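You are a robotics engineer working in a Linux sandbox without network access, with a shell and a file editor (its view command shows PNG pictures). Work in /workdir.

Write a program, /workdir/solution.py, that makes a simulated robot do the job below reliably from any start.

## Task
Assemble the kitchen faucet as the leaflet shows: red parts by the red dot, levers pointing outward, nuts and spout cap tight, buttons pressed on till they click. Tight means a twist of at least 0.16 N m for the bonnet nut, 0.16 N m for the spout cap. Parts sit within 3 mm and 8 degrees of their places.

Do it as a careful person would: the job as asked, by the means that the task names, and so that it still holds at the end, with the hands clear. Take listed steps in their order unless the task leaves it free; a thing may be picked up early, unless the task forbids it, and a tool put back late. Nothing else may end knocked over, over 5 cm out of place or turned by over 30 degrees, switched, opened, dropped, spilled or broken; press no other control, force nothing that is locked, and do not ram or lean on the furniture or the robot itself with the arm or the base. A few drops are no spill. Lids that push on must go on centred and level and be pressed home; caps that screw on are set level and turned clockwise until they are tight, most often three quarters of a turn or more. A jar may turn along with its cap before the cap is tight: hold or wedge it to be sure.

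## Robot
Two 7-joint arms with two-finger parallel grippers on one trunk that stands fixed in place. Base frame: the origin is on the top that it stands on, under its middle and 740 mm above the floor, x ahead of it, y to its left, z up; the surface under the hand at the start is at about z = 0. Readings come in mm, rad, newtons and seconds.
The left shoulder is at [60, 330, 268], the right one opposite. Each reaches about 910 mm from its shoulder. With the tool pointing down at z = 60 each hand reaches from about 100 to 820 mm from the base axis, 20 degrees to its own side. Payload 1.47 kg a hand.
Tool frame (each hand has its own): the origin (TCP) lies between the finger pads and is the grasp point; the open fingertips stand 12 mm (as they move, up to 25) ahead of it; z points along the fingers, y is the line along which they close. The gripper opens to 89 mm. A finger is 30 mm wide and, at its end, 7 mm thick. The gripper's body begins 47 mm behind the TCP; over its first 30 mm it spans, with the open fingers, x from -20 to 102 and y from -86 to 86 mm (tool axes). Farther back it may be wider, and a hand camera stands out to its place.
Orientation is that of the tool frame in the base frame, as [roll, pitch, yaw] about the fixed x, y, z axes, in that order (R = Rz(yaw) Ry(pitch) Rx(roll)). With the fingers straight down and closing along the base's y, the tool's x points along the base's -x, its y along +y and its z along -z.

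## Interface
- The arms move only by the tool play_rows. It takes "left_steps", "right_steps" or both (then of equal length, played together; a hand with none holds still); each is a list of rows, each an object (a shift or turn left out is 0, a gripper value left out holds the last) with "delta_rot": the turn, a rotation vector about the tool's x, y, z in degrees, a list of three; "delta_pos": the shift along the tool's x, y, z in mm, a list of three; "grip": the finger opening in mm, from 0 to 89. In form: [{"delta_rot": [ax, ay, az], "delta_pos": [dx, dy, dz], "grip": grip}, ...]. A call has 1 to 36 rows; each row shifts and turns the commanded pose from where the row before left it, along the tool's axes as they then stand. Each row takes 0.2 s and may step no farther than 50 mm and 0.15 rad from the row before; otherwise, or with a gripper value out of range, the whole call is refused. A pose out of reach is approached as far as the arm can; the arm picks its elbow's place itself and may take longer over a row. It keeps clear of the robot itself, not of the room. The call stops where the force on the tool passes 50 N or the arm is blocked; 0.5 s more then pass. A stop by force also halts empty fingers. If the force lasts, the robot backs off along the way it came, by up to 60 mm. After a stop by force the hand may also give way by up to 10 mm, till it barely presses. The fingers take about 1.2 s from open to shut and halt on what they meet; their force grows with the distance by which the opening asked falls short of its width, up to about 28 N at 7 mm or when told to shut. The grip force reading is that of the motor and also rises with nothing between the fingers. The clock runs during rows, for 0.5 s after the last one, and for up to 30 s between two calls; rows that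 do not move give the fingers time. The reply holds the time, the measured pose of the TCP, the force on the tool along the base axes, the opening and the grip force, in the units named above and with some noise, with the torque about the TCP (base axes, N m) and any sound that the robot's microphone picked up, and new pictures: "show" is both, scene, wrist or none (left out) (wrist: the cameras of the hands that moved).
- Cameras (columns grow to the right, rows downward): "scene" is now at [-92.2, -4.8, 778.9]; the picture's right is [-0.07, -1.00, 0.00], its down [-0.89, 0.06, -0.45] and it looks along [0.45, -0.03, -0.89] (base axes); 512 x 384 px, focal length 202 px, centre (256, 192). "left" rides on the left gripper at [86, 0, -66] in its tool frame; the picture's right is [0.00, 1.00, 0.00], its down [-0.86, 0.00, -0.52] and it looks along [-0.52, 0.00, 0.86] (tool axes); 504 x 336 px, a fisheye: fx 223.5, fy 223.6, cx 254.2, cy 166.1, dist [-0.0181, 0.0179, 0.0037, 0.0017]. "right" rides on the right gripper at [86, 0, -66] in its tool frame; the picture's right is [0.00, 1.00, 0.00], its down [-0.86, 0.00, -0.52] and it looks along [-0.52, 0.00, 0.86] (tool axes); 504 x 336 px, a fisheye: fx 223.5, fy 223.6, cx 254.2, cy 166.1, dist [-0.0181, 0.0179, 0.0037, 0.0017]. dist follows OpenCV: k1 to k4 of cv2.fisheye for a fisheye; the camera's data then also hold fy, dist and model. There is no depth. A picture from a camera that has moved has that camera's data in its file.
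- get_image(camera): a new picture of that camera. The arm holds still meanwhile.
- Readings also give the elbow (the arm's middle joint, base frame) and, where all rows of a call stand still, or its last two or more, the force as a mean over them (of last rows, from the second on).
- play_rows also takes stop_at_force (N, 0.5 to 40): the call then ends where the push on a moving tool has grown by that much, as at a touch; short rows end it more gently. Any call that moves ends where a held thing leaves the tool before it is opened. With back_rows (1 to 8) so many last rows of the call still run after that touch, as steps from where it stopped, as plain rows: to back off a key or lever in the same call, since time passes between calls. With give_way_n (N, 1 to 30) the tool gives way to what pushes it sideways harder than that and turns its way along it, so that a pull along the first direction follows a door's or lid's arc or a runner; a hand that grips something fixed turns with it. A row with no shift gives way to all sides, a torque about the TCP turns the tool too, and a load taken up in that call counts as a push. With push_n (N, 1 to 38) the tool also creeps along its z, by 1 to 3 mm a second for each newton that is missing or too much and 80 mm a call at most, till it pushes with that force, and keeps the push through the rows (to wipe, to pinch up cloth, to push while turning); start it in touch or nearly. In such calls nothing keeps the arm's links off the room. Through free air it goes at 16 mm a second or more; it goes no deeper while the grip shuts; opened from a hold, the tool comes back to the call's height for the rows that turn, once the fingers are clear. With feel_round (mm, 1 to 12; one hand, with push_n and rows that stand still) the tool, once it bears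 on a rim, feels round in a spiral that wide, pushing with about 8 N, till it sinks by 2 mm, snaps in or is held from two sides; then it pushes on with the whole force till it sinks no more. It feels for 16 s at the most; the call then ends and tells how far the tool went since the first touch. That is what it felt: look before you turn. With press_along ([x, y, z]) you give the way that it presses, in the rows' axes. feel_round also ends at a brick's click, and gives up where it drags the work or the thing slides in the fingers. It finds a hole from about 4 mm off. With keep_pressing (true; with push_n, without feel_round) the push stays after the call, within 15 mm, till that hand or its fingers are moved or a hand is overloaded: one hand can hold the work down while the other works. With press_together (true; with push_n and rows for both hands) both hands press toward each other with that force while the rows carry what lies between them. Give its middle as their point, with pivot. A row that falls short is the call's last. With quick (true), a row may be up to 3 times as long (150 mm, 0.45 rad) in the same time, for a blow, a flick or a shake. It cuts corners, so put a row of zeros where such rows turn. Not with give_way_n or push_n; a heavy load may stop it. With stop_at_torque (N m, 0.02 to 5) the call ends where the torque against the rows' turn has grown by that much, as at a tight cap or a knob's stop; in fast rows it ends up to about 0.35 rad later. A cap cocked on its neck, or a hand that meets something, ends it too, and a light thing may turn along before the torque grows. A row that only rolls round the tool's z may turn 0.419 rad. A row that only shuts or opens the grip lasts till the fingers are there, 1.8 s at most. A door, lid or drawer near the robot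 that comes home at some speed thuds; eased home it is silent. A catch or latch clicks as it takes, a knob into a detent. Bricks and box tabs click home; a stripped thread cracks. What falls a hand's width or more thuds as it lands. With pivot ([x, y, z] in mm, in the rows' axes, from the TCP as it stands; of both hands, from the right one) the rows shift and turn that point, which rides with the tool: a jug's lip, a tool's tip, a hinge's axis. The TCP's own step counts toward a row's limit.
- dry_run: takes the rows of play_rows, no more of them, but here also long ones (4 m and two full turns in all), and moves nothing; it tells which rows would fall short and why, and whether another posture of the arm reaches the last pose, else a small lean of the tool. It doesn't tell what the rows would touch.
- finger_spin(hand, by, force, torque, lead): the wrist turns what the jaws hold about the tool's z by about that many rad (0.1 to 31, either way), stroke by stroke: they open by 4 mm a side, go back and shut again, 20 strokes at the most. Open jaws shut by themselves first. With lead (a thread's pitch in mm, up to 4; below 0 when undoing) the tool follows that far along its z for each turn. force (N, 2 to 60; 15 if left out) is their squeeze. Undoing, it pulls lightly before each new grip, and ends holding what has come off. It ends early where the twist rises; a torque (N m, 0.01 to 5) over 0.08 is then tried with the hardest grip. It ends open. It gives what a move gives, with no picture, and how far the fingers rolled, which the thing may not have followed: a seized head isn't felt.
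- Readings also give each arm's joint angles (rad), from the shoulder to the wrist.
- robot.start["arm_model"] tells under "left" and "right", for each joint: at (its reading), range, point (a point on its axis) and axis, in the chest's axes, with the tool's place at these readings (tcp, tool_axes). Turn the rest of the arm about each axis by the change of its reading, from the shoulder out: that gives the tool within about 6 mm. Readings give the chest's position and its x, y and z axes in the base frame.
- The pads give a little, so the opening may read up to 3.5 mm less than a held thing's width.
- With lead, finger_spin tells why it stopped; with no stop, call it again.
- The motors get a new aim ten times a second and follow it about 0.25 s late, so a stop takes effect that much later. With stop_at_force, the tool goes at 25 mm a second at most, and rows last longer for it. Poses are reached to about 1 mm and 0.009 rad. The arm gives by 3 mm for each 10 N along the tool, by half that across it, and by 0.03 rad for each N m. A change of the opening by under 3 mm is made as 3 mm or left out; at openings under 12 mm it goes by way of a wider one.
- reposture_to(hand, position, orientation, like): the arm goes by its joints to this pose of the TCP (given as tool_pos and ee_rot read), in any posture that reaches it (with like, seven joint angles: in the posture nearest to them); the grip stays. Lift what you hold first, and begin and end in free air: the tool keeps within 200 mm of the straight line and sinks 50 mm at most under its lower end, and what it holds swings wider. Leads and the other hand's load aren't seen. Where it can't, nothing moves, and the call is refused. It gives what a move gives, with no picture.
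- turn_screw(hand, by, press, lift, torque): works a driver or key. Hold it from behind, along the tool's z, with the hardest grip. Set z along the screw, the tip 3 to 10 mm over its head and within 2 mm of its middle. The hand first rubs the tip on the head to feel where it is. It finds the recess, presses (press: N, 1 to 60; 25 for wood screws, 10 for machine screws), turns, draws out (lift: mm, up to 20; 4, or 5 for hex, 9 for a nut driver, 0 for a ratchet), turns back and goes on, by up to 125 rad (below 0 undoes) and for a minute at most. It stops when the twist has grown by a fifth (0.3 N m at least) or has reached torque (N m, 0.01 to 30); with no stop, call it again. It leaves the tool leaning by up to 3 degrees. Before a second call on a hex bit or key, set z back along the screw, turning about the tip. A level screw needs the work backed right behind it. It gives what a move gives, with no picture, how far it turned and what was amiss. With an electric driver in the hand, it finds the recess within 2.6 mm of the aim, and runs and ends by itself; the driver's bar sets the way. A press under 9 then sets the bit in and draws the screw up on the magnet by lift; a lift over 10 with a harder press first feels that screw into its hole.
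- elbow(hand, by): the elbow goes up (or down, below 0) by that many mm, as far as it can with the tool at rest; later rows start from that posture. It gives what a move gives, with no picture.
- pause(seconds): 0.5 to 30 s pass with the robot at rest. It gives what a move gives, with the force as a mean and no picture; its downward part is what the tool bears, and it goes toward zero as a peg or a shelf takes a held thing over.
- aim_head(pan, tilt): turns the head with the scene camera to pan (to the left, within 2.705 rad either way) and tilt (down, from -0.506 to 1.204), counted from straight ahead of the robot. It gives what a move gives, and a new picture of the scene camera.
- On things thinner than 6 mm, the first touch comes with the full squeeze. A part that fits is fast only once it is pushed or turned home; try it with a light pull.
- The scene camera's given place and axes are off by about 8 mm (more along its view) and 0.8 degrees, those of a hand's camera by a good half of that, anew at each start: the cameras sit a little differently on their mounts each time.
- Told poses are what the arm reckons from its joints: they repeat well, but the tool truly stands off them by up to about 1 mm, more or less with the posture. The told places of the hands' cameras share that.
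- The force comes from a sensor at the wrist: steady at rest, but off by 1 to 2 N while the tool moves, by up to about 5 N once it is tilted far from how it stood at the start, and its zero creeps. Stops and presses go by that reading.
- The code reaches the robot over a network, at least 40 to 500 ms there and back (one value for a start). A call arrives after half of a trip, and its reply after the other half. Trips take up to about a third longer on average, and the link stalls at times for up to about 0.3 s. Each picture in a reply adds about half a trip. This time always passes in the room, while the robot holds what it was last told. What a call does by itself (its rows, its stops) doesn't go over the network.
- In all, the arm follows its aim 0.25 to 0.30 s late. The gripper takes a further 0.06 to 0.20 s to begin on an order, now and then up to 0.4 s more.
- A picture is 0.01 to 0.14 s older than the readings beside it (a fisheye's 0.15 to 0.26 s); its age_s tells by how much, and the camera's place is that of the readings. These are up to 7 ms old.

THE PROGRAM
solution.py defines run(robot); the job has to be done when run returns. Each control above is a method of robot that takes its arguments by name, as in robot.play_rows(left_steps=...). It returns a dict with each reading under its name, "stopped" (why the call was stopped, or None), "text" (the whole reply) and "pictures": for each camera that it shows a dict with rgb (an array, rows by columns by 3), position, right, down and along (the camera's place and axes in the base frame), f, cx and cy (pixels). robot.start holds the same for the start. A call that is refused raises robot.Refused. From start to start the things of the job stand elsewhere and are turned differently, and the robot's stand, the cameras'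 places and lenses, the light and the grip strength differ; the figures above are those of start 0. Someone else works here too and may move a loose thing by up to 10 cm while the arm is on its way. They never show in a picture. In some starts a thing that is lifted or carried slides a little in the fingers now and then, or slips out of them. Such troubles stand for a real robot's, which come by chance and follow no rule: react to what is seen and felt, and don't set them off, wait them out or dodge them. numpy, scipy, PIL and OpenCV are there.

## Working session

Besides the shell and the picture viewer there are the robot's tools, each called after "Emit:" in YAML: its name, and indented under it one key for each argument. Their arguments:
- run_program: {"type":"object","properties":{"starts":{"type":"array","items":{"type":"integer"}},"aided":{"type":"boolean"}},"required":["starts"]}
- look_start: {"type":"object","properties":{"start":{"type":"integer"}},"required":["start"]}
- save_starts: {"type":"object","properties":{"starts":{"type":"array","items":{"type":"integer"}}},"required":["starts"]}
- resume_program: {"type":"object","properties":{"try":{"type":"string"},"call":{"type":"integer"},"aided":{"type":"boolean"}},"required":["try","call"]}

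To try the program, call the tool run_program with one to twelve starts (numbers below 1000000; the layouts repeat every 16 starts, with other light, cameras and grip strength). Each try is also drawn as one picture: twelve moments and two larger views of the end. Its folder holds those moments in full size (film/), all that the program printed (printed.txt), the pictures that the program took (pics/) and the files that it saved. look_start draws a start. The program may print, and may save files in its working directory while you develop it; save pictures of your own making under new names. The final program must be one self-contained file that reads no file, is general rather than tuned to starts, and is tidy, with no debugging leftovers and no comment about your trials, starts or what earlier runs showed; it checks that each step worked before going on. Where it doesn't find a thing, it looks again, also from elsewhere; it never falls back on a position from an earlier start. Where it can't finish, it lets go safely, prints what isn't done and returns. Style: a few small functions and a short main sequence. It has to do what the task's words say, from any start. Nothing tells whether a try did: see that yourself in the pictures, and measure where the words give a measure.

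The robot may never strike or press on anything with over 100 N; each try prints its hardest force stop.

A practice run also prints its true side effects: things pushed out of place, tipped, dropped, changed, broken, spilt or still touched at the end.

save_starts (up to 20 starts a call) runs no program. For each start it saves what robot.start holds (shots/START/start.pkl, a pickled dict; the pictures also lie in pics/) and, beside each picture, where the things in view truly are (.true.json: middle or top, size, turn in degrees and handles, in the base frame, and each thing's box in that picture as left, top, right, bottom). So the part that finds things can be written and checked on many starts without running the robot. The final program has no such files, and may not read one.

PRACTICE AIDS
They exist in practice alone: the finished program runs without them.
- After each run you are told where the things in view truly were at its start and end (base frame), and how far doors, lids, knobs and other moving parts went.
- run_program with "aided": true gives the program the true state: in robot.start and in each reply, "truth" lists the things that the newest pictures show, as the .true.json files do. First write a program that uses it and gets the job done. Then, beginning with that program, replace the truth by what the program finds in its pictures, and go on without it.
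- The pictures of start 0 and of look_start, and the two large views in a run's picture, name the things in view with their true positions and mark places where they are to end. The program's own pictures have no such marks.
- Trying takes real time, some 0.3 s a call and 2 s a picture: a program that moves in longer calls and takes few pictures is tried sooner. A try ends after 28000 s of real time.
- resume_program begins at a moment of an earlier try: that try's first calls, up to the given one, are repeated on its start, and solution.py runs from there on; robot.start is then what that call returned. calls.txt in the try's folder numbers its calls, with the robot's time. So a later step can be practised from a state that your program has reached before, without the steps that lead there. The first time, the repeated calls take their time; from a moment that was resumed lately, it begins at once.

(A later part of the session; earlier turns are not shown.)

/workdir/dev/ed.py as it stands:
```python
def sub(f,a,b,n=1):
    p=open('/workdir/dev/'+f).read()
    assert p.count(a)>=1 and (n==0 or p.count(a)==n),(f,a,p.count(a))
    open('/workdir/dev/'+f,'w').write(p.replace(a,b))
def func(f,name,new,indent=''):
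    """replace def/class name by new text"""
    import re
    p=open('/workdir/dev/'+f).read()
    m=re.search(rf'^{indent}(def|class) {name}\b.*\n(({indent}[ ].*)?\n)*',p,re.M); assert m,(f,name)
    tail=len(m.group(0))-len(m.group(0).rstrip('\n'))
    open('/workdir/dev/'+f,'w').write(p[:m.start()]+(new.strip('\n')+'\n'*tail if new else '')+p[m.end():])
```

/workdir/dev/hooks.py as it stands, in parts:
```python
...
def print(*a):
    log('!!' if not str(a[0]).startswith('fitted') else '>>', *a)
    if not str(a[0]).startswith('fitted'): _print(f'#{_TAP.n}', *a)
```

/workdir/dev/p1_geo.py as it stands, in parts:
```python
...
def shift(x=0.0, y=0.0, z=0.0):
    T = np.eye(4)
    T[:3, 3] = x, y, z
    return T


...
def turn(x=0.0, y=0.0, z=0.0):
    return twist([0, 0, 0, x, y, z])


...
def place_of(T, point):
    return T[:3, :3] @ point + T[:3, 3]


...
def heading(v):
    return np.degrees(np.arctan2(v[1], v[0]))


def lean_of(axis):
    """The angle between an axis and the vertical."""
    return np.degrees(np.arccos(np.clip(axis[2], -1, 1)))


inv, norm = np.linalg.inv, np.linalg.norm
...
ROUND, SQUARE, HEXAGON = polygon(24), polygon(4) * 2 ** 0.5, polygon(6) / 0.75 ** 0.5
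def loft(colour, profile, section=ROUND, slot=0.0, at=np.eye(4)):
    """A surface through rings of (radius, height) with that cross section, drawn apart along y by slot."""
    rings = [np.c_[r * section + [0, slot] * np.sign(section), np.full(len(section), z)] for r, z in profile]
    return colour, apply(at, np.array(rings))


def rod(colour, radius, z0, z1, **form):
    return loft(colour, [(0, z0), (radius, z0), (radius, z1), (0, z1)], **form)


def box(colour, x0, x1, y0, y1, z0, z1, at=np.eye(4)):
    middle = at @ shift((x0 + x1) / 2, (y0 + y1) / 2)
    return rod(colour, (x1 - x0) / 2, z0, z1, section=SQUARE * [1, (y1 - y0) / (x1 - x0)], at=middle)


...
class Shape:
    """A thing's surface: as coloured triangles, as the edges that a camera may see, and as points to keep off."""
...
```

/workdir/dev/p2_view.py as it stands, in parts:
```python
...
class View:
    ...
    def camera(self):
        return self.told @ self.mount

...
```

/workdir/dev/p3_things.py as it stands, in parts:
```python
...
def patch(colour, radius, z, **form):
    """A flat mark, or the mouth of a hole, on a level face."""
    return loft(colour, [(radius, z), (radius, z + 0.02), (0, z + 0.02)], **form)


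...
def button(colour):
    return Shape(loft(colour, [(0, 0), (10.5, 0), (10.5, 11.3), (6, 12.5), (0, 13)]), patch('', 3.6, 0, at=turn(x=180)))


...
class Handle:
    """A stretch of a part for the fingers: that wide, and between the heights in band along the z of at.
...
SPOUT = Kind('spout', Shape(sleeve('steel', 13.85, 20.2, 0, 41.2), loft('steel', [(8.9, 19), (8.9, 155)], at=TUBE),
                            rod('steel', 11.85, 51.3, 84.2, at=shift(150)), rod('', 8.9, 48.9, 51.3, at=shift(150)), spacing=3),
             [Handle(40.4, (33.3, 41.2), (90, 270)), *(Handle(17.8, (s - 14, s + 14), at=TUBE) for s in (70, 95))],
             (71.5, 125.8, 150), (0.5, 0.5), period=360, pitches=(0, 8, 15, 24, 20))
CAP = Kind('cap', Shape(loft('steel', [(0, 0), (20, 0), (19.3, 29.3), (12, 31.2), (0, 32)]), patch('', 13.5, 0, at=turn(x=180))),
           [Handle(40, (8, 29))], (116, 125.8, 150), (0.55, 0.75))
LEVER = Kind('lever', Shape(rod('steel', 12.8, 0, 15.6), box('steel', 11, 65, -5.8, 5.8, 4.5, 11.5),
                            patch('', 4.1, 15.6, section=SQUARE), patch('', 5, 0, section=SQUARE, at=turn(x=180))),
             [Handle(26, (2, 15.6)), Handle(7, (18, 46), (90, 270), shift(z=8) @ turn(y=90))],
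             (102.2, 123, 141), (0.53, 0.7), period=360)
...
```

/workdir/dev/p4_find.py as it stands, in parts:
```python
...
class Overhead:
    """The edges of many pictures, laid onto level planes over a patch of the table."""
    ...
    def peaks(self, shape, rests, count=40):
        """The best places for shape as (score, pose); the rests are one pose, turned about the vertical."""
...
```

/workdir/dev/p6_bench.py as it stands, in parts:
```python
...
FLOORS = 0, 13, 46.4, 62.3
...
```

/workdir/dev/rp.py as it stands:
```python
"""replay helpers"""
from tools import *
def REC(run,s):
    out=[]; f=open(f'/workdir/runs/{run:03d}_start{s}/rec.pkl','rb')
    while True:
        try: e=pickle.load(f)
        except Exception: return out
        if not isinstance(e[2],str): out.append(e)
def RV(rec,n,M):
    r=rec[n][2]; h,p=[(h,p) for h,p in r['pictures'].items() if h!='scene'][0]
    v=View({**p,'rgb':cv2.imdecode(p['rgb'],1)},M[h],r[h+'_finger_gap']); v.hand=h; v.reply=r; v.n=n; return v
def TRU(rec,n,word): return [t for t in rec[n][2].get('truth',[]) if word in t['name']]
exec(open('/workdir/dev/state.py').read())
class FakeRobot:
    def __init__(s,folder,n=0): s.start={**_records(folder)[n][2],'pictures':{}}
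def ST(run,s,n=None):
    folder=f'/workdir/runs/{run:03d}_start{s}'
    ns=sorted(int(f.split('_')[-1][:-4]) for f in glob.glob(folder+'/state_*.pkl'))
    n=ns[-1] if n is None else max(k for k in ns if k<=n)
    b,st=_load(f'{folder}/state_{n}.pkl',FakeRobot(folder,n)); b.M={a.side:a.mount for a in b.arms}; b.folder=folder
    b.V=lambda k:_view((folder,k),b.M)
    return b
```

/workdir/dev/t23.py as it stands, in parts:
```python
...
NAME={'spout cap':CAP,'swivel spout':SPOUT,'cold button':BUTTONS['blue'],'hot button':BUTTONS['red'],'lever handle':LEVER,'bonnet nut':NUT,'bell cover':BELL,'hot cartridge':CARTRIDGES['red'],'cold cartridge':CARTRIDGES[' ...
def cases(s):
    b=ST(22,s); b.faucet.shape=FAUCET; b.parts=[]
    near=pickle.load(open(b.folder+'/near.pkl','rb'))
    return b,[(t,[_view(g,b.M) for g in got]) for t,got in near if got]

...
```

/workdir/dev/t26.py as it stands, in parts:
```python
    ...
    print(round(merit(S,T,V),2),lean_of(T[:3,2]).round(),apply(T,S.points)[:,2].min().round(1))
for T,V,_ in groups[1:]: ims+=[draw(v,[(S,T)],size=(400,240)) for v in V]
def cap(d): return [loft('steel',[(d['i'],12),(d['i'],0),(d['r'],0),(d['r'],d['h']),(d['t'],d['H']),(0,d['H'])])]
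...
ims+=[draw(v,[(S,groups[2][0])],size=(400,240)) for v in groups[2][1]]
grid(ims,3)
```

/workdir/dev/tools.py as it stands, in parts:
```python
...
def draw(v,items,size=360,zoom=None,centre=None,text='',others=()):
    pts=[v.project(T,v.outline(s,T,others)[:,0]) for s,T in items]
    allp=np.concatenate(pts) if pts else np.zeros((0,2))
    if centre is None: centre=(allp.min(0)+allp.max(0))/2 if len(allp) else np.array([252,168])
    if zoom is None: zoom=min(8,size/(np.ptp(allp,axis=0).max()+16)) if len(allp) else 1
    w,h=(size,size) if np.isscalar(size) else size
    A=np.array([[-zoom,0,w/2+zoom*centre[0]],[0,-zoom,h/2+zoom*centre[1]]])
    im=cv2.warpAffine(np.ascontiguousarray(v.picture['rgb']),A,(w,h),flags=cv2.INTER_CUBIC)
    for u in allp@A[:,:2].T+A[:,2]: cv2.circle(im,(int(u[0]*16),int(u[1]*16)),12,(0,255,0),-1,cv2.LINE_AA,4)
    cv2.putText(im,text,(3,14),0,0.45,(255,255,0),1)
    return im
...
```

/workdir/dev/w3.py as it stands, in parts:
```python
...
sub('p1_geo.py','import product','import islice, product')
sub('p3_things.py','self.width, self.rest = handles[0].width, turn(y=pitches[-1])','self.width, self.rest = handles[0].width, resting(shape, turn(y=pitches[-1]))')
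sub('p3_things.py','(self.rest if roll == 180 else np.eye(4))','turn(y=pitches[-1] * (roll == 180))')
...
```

View /workdir/dev/m.png

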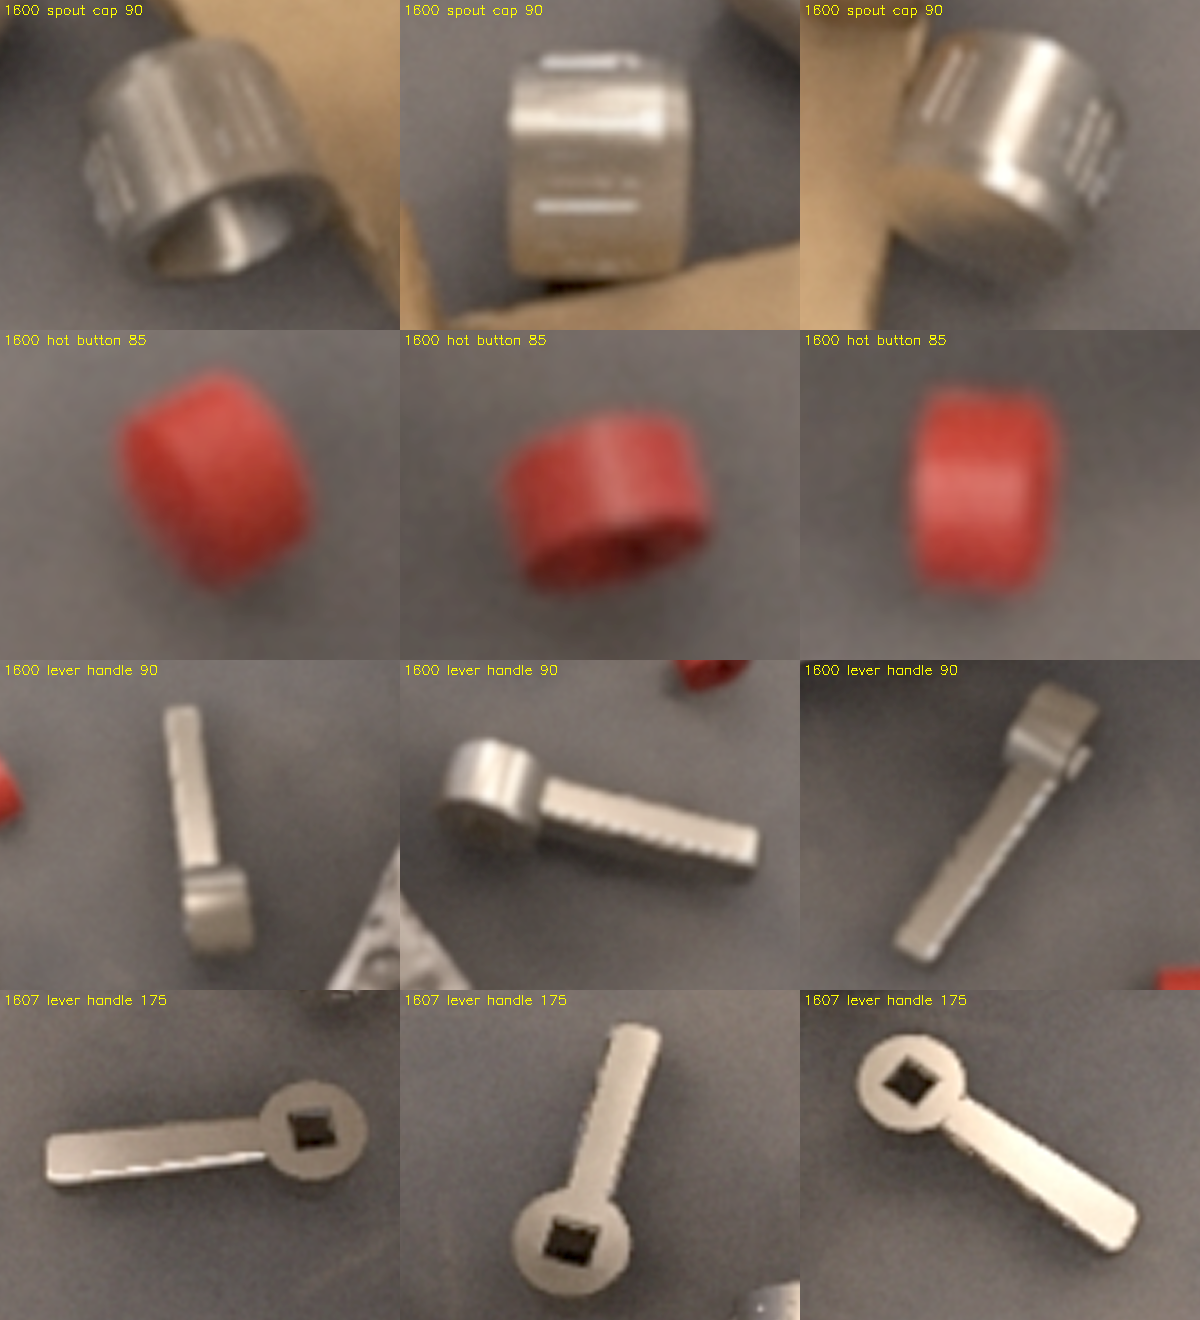

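```bash
cd /workdir/dev; sed -i 's/zoom=min(8,size\/(np.ptp(allp,axis=0).max()+16))/zoom=min(8,np.min(size\/(np.ptp(allp,axis=0)+16)))/' tools.py; sed -i 's/size=(400,240)/size=(300,180)/g; s/^grid(ims,3)/grid(ims,3)/' t26.py; python3 t26.py
```

```text
{'r': 12.93, 'h': 15.23, 'L': 64.61, 'w': 6.01, 'z0': 0.17, 'z1': 9.9, 'a': 4.01, 'b': 5.13}
0.71 0.0 -0.0
0.77 0.0 -0.0
0.55 90.0 -0.4
0.7 174.0 -0.0
[0.38 0.22 0.14 0.2  0.25 0.24 0.2  0.33 0.51 0.5  0.18 0.21 0.33 0.33 0.26 0.11 0.22 0.39]
[0.28 0.22 0.2  0.39 0.38 0.2  0.19 0.21 0.24 0.18 0.14 0.2  0.35 0.36 0.3  0.15 0.14 0.24]
[np.float64(0.51), np.float64(0.41), np.float64(0.72), np.float64(0.76), np.float64(0.75)]
{'i': 15.63, 'r': 19.96, 'h': 25.66, 't': 19.13, 'H': 29.48}
[np.float64(0.54), np.float64(0.43), np.float64(0.72), np.float64(0.77), np.float64(0.77)]
[0.64 0.37 0.36 0.34 0.34 0.39 0.36 0.54 0.63 0.61 0.43 0.42 0.34 0.28 0.25 0.42 0.71 0.77]
[0.78 0.79 0.69 0.4  0.41 0.34 0.3  0.31 0.42 0.7  0.7  0.56 0.27 0.29 0.5  0.63 0.66 0.65]
{'r': 10.48, 'h': 11.04, 't': 5.99, 'H': 12.47, 'i': 3.78}
[np.float64(0.86), np.float64(0.87), np.float64(0.63), np.float64(0.79)]
```

View /workdir/dev/m.png

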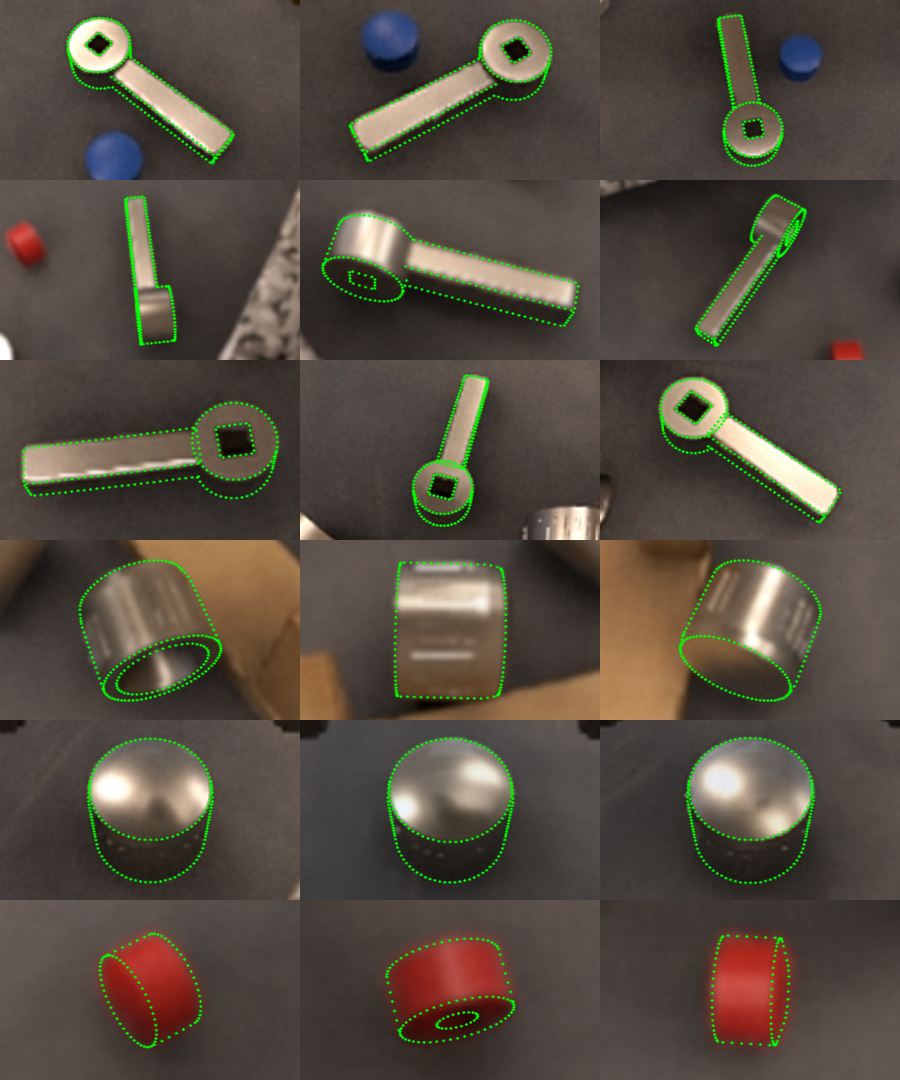

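```bash
cd /workdir/dev; python3 - <<'E'
from ed import *
sub('p3_things.py',"[(0, 0), (10.5, 0), (10.5, 11.3), (6, 12.5), (0, 13)]), patch('', 3.6,","[(0, 0), (10.5, 0), (10.5, 11.1), (6, 12.5), (0, 13)]), patch('', 3.8,")
sub('p3_things.py',"Shape(loft('steel', [(0, 0), (20, 0), (19.3, 29.3), (12, 31.2), (0, 32)]), patch('', 13.5, 0, at=turn(x=180)))","Shape(loft('steel', [(15.6, 12), (15.6, 0), (20, 0), (20, 25.7), (19.1, 29.4), (12, 30.5), (0, 31)]))")
sub('p3_things.py',"""Shape(rod('steel', 12.8, 0, 15.6), box('steel', 11, 65, -5.8, 5.8, 4.5, 11.5),
                            patch('', 4.1, 15.6, section=SQUARE), patch('', 5, 0,""","""Shape(rod('steel', 12.9, 0, 15.3), box('steel', 11, 64.6, -6, 6, 0.2, 9.9),
                            patch('', 4, 15.3, section=SQUARE), patch('', 5.1, 0,""")
sub('p3_things.py',"[Handle(26, (2, 15.6)), Handle(7, (18, 46), (90, 270), shift(z=8) @ turn(y=90))]","[Handle(26, (2, 15.3)), Handle(10, (18, 46), (90, 270), shift(z=5) @ turn(y=90))]")
E
cat > t27.py <<'E'
from t23 import *
print([(t['name'],t['centre'],t.get('size')) for t in TR(0) if 'cap' in t['name'] or 'lever' in t['name'] or 'button' in t['name']])
for s,i in (1600,0),(1607,3),(1607,0),(1600,4):
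    b,C=cases(s); t,b.views=C[i]; kind=NAME[t['name']]; c=np.array(t['centre'])
    o=Overhead(b.views,c[:2]-160,c[:2]+160)
    rests=kind.rests(kind.upright+kind.fallen,FLOORS)
    P=sorted([p for turns in rests for p in o.peaks(kind.shape,turns,15)],key=lambda p:-p[0])
    print(s,t['name'],len(P),'top',[round(float(p[0]),2) for p in P[:3]])
    for k,(sc,T) in enumerate(P):
        m=place_of(T,kind.shape.middle)
        if norm(m[:2]-c[:2])<12 and k<120: print('  ',k,round(float(sc),2),(m-c).round(),round(lean_of(T[:3,2])),round(heading(T[:3,2])))
E
python3 t27.py
```

```text
[('spout cap', [339.0, -264.0, 16.0], [40.0, 40.0, 32.0]), ('hot button', [202.0, -262.0, 6.0], [21.0, 21.0, 13.0]), ('cold button', [178.0, -219.0, 6.0], [21.0, 21.0, 13.0]), ('lever handle', [145.0, -169.0, 8.0], [79.0, 26.0, 16.0]), ('lever handle', [186.0, -110.0, 8.0], [79.0, 26.0, 16.0])]
1600 spout cap 360 top [0.42, 0.41, 0.39]
   81 0.24 [ 3. -2.  2.] 104 178
   104 0.22 [ 1. -6. 15.] 104 168
   114 0.21 [ 5. -2.  3.] 76 -1
1607 spout cap 360 top [0.5, 0.47, 0.46]
   29 0.33 [-2.  0. -0.] 90 158
   56 0.31 [ 1. -4.  2.] 104 168
   58 0.3 [ 3. -2.  3.] 76 -11
   66 0.3 [ 0.  0. -5.] 180 -90
   113 0.27 [-2.  5.  5.] 45 -93
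   118 0.27 [-2. -2. -5.] 0 0
   119 0.26 [ 2.  9. 15.] 104 -90
1607 hot button 358 top [0.45, 0.39, 0.39]
   0 0.45 [ 2. -1.  2.] 45 -102
   5 0.34 [2. 1. 1.] 104 114
   7 0.33 [ 4.  8. 13.] 90 -102
   9 0.33 [2. 5. 2.] 76 -90
   22 0.3 [0. 0. 0.] 90 114
   40 0.26 [-6. -9. 15.] 45 -126
   44 0.25 [ 0. -2. -4.] 0 0
   45 0.25 [ 2. -2.  9.] 180 -90
   70 0.22 [ 2.  4. -4.] 180 -90
   94 0.21 [ 4. -2.  9.] 0 0
1600 hot button 360 top [0.6, 0.58, 0.54]
   4 0.52 [ 0.  2. -4.] 0 0
   11 0.46 [-1.  2.  2.] 45 174
   17 0.43 [ 0.  2. -4.] 180 -90
   19 0.42 [-0. -1.  2.] 76 -114
   22 0.4 [2. 3. 1.] 104 -114
   31 0.37 [0. 4. 0.] 90 66
   38 0.35 [2. 0. 9.] 0 0
   79 0.31 [0. 2. 9.] 180 -90
   93 0.3 [ 2.  1. 15.] 76 66
```

```bash
cd /workdir/dev; sed -i 's/(19.1, 29.4), (12, 30.5), (0, 31)/(19.1, 29.4), (12, 31), (0, 32)/' p3_things.py; cat > t28.py <<'E'
from t23 import *
for s,I in (1600,(0,1,4,5,7,9,10)),(1607,(0,1,3,4,7)):
  for i in I:
    b,C=cases(s); t,near=C[i]; kind=NAME[t['name']]; c=np.array(t['centre'])
    for tag,V in ('near',near),('top1',sorted(b.views,key=lambda v:norm(v.camera[:2,3]-c[:2]))[:1]),('top2',sorted(b.views,key=lambda v:norm(v.camera[:2,3]-c[:2]))[:2]),('all',b.views):
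        o=Overhead(V,c[:2]-160,c[:2]+160,blind=[b.trunk.faces])
        rests=kind.rests(kind.fallen,(0,))
        P=sorted([p for turns in rests for p in o.peaks(kind.shape,turns,15)],key=lambda p:-p[0])
        hits=[f'#{k}:{sc:.2f}/{lean_of(T[:3,2]):.0f}/{heading(T[:3,2]):.0f}' for k,(sc,T) in enumerate(P) if norm(place_of(T,kind.shape.middle)[:2]-c[:2])<(30 if kind is SPOUT else 8)][:3]
        print(s,t['name'],t['tilt'],tag,[int(norm(v.camera[:2,3]-c[:2])) for v in V[:2]],f'best {P[0][0]:.2f}',*hits)
E
python3 t28.py
```

```text
1600 spout cap 90 near [89, 90] best 0.40 #40:0.21/76/-2 #51:0.18/45/-12 #52:0.18/180/-90
1600 spout cap 90 top1 [59] best 0.64 #8:0.47/104/-176 #12:0.46/90/175 #27:0.42/76/-97
1600 spout cap 90 top2 [59, 157] best 0.63 #3:0.46/90/175 #18:0.40/45/175 #21:0.39/180/-90
1600 spout cap 90 all [245, 185] best 0.48 #19:0.33/90/175 #28:0.31/180/-90 #32:0.30/104/175
1600 swivel spout 90 near [89, 90] best 0.35 #0:0.35/104/-146 #1:0.30/90/-146 #2:0.27/76/-150
1600 swivel spout 90 top1 [82] best 0.43 #0:0.43/90/-146 #1:0.40/104/-146 #2:0.35/90/-130
1600 swivel spout 90 top2 [82, 154] best 0.44 #0:0.44/104/-146 #1:0.39/90/-150 #2:0.38/76/-150
1600 swivel spout 90 all [311, 324] best 0.43 #0:0.43/104/-146 #1:0.40/90/-150 #2:0.34/76/-150
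1600 hot button 85 near [91, 90] best 0.60 #6:0.46/45/174 #7:0.43/180/-90 #8:0.42/76/-114
1600 hot button 85 top1 [60] best 0.70 #6:0.60/90/-114 #8:0.59/104/66 #10:0.57/45/66
1600 hot button 85 top2 [60, 102] best 0.73 #6:0.63/104/66 #7:0.62/45/66 #9:0.61/90/-114
1600 hot button 85 all [527, 552] best 0.66 #6:0.59/45/66 #13:0.50/180/-90 #14:0.49/90/-114
1600 lever handle 90 near [90, 90] best 0.55 #4:0.40/90/36 #5:0.40/76/36 #8:0.38/90/-138
1600 lever handle 90 top1 [73] best 0.66 #0:0.66/90/36 #1:0.63/76/36 #2:0.60/90/-138
1600 lever handle 90 top2 [73, 97] best 0.66 #1:0.66/90/36 #2:0.64/76/36 #3:0.63/90/-138
1600 lever handle 90 all [552, 551] best 0.65 #1:0.54/90/36 #2:0.53/76/36 #4:0.52/76/-144
1600 bell cover 92 near [86, 88] best 0.44 #15:0.33/76/25 #27:0.26/45/110 #29:0.26/180/-90
1600 bell cover 92 top1 [66] best 0.67 #2:0.62/76/25 #12:0.55/90/25 #36:0.39/180/-90
1600 bell cover 92 top2 [66, 153] best 0.58 #0:0.58/76/25 #14:0.47/90/25 #45:0.33/180/-90
1600 bell cover 92 all [759, 695] best 0.49 #1:0.48/76/25 #35:0.31/180/-90 #37:0.29/45/-59
1600 hot cartridge 82 near [86, 87] best 0.26 #0:0.26/90/38 #4:0.22/76/30 #18:0.18/104/30
1600 hot cartridge 82 top1 [97] best 0.64 #66:0.23/104/-145
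1600 hot cartridge 82 top2 [97, 133] best 0.36
1600 hot cartridge 82 all [787, 729] best 0.33 #40:0.17/104/30 #71:0.15/45/30
1600 spray diverter 78 near [88, 88] best 0.44 #0:0.44/76/90 #4:0.33/45/90 #53:0.23/180/-90
1600 spray diverter 78 top1 [117] best 0.63 #11:0.46/45/90 #13:0.45/90/-174 #14:0.44/76/-174
1600 spray diverter 78 top2 [117, 125] best 0.53 #9:0.42/45/90
1600 spray diverter 78 all [816, 757] best 0.50 #4:0.43/45/90 #9:0.38/76/90
1607 hot button 85 near [139, 232] best 0.30 #0:0.30/45/-66 #7:0.23/104/18 #10:0.23/76/-174
1607 hot button 85 top1 [268] best 0.35 #0:0.35/45/-18 #2:0.31/104/30 #4:0.29/180/-90
1607 hot button 85 top2 [268, 310] best 0.45 #0:0.45/45/-6 #1:0.42/104/-90 #2:0.40/90/102
1607 hot button 85 all [268, 449] best 0.45 #0:0.45/45/-6 #1:0.42/104/-90 #2:0.40/90/102
1607 swivel spout 90 near [84, 85] best 0.29 #0:0.29/90/158 #1:0.27/104/146 #2:0.26/76/14
1607 swivel spout 90 top1 [40] best 0.41 #0:0.41/104/138 #2:0.39/90/134 #3:0.39/76/134
1607 swivel spout 90 top2 [40, 138] best 0.36 #0:0.36/104/138 #3:0.35/76/10 #4:0.34/76/-46
1607 swivel spout 90 all [259, 204] best 0.34 #5:0.31/45/142 #6:0.30/76/14 #7:0.30/76/-46
1607 spout cap 90 near [84, 84] best 0.40 #10:0.33/90/165 #16:0.30/104/165 #17:0.30/76/-12
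1607 spout cap 90 top1 [28] best 0.59 #9:0.50/90/-21 #22:0.45/45/175 #23:0.44/180/-90
1607 spout cap 90 top2 [28, 131] best 0.50 #8:0.46/90/-97 #10:0.44/180/-90 #22:0.41/104/165
1607 spout cap 90 all [292, 256] best 0.46 #10:0.37/180/-90 #34:0.30/45/165 #35:0.30/76/-21
1607 cold cartridge 74 near [83, 89] best 0.32 #1:0.31/76/135 #2:0.21/90/135 #6:0.19/45/135
1607 cold cartridge 74 top1 [96] best 0.53 #28:0.25/90/151 #32:0.25/76/143 #46:0.24/104/127
1607 cold cartridge 74 top2 [96, 164] best 0.53 #26:0.24/76/143 #50:0.21/45/127
1607 cold cartridge 74 all [373, 403] best 0.28 #3:0.24/76/143 #22:0.17/90/143 #67:0.13/104/135
1607 spray diverter 180 near [85, 84] best 0.55 #0:0.55/180/-90 #32:0.26/90/42 #54:0.22/104/-42
1607 spray diverter 180 top1 [36] best 0.75 #1:0.74/180/-90 #32:0.36/90/-150 #39:0.34/104/174
1607 spray diverter 180 top2 [36, 71] best 0.79 #1:0.73/180/-90 #8:0.54/45/114 #26:0.39/90/-6
1607 spray diverter 180 all [555, 568] best 0.59 #0:0.59/180/-90 #18:0.35/45/-78 #24:0.31/90/174
```

```bash
cd /workdir; ls; ls dev; wc -l dev/p*.py; cat dev/mk.sh
```

```text
dev
pics
runs
shots
solution.py
start0
M0.pkl
ba.py
base.py
cal0.pkl
cal1.pkl
cal10.pkl
cal11.pkl
cal12.pkl
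cal13.pkl
cal14.pkl
cal15.pkl
cal2.pkl
cal3.pkl
cal4.pkl
cal5.pkl
cal6.pkl
cal7.pkl
cal8.pkl
cal9.pkl
cand0.pkl
cand1.pkl
cand10.pkl
cand11.pkl
cand12.pkl
cand13.pkl
cand14.pkl
cand15.pkl
cand2.pkl
cand3.pkl
cand4.pkl
cand5.pkl
cand6.pkl
cand7.pkl
cand8.pkl
cand9.pkl
col.pkl
core0.py
data.py
e1.py
e2.py
e3.py
e4.py
e5.py
e6.py
ed.py
exper.py
fallen1600.pkl
fallen1607.pkl
fur0.pkl
fur1.pkl
fur10.pkl
fur11.pkl
fur12.pkl
fur13.pkl
fur14.pkl
fur15.pkl
fur2.pkl
fur3.pkl
fur4.pkl
fur5.pkl
fur6.pkl
fur7.pkl
fur8.pkl
fur9.pkl
g1.py
hooks.py
lay.py
lg
m.png
m2.png
m3.png
mk.sh
mon.txt
mont.py
o1.txt
o2.txt
p1_geo.py
p2_view.py
p3_things.py
p4_find.py
p5_arm.py
p6_bench.py
p7_take.py
p8_fit.py
resumed.py
rp.py
s1.py
s2.py
sp0.pkl
sp1.pkl
sp10.pkl
sp11.pkl
sp12.pkl
sp13.pkl
sp14.pkl
sp15.pkl
sp2.pkl
sp3.pkl
sp4.pkl
sp5.pkl
sp6.pkl
sp7.pkl
sp8.pkl
sp9.pkl
state.py
suffix.py
t1.py
t10.py
t11.py
t12.py
t13.py
t14.py
t15.py
t16.py
t17.py
t18.py
t19.py
t2.py
t20.py
t21.py
t22.py
t23.py
t24.py
t25.py
t26.py
t27.py
t28.py
t3.py
t4.py
t5.py
t6.py
t7.py
t8.py
t9.py
tools.py
v1
vis.py
w1.py
w2.py
w3.py
world0.pkl
world1.pkl
world10.pkl
world11.pkl
world12.pkl
world13.pkl
world14.pkl
world15.pkl
world2.pkl
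world3.pkl
world4.pkl
world5.pkl
world6.pkl
world7.pkl
world8.pkl
world9.pkl
  149 dev/p1_geo.py
  160 dev/p2_view.py
  124 dev/p3_things.py
  106 dev/p4_find.py
  170 dev/p5_arm.py
  215 dev/p6_bench.py
  230 dev/p7_take.py
  232 dev/p8_fit.py
 1386 total
#!/bin/bash
cd /workdir
python3 - "$1" <<'P'
import glob,sys
s='\n\n\n'.join(open(f).read().strip('\n') for f in sorted(glob.glob('dev/p[1-8]_*.py')))+'\n'
open('solution.py','w').write(s if sys.argv[1]=='final' else s+open('dev/suffix.py').read())
P
python3 -c "exec(open('solution.py').read())" && wc solution.py
```

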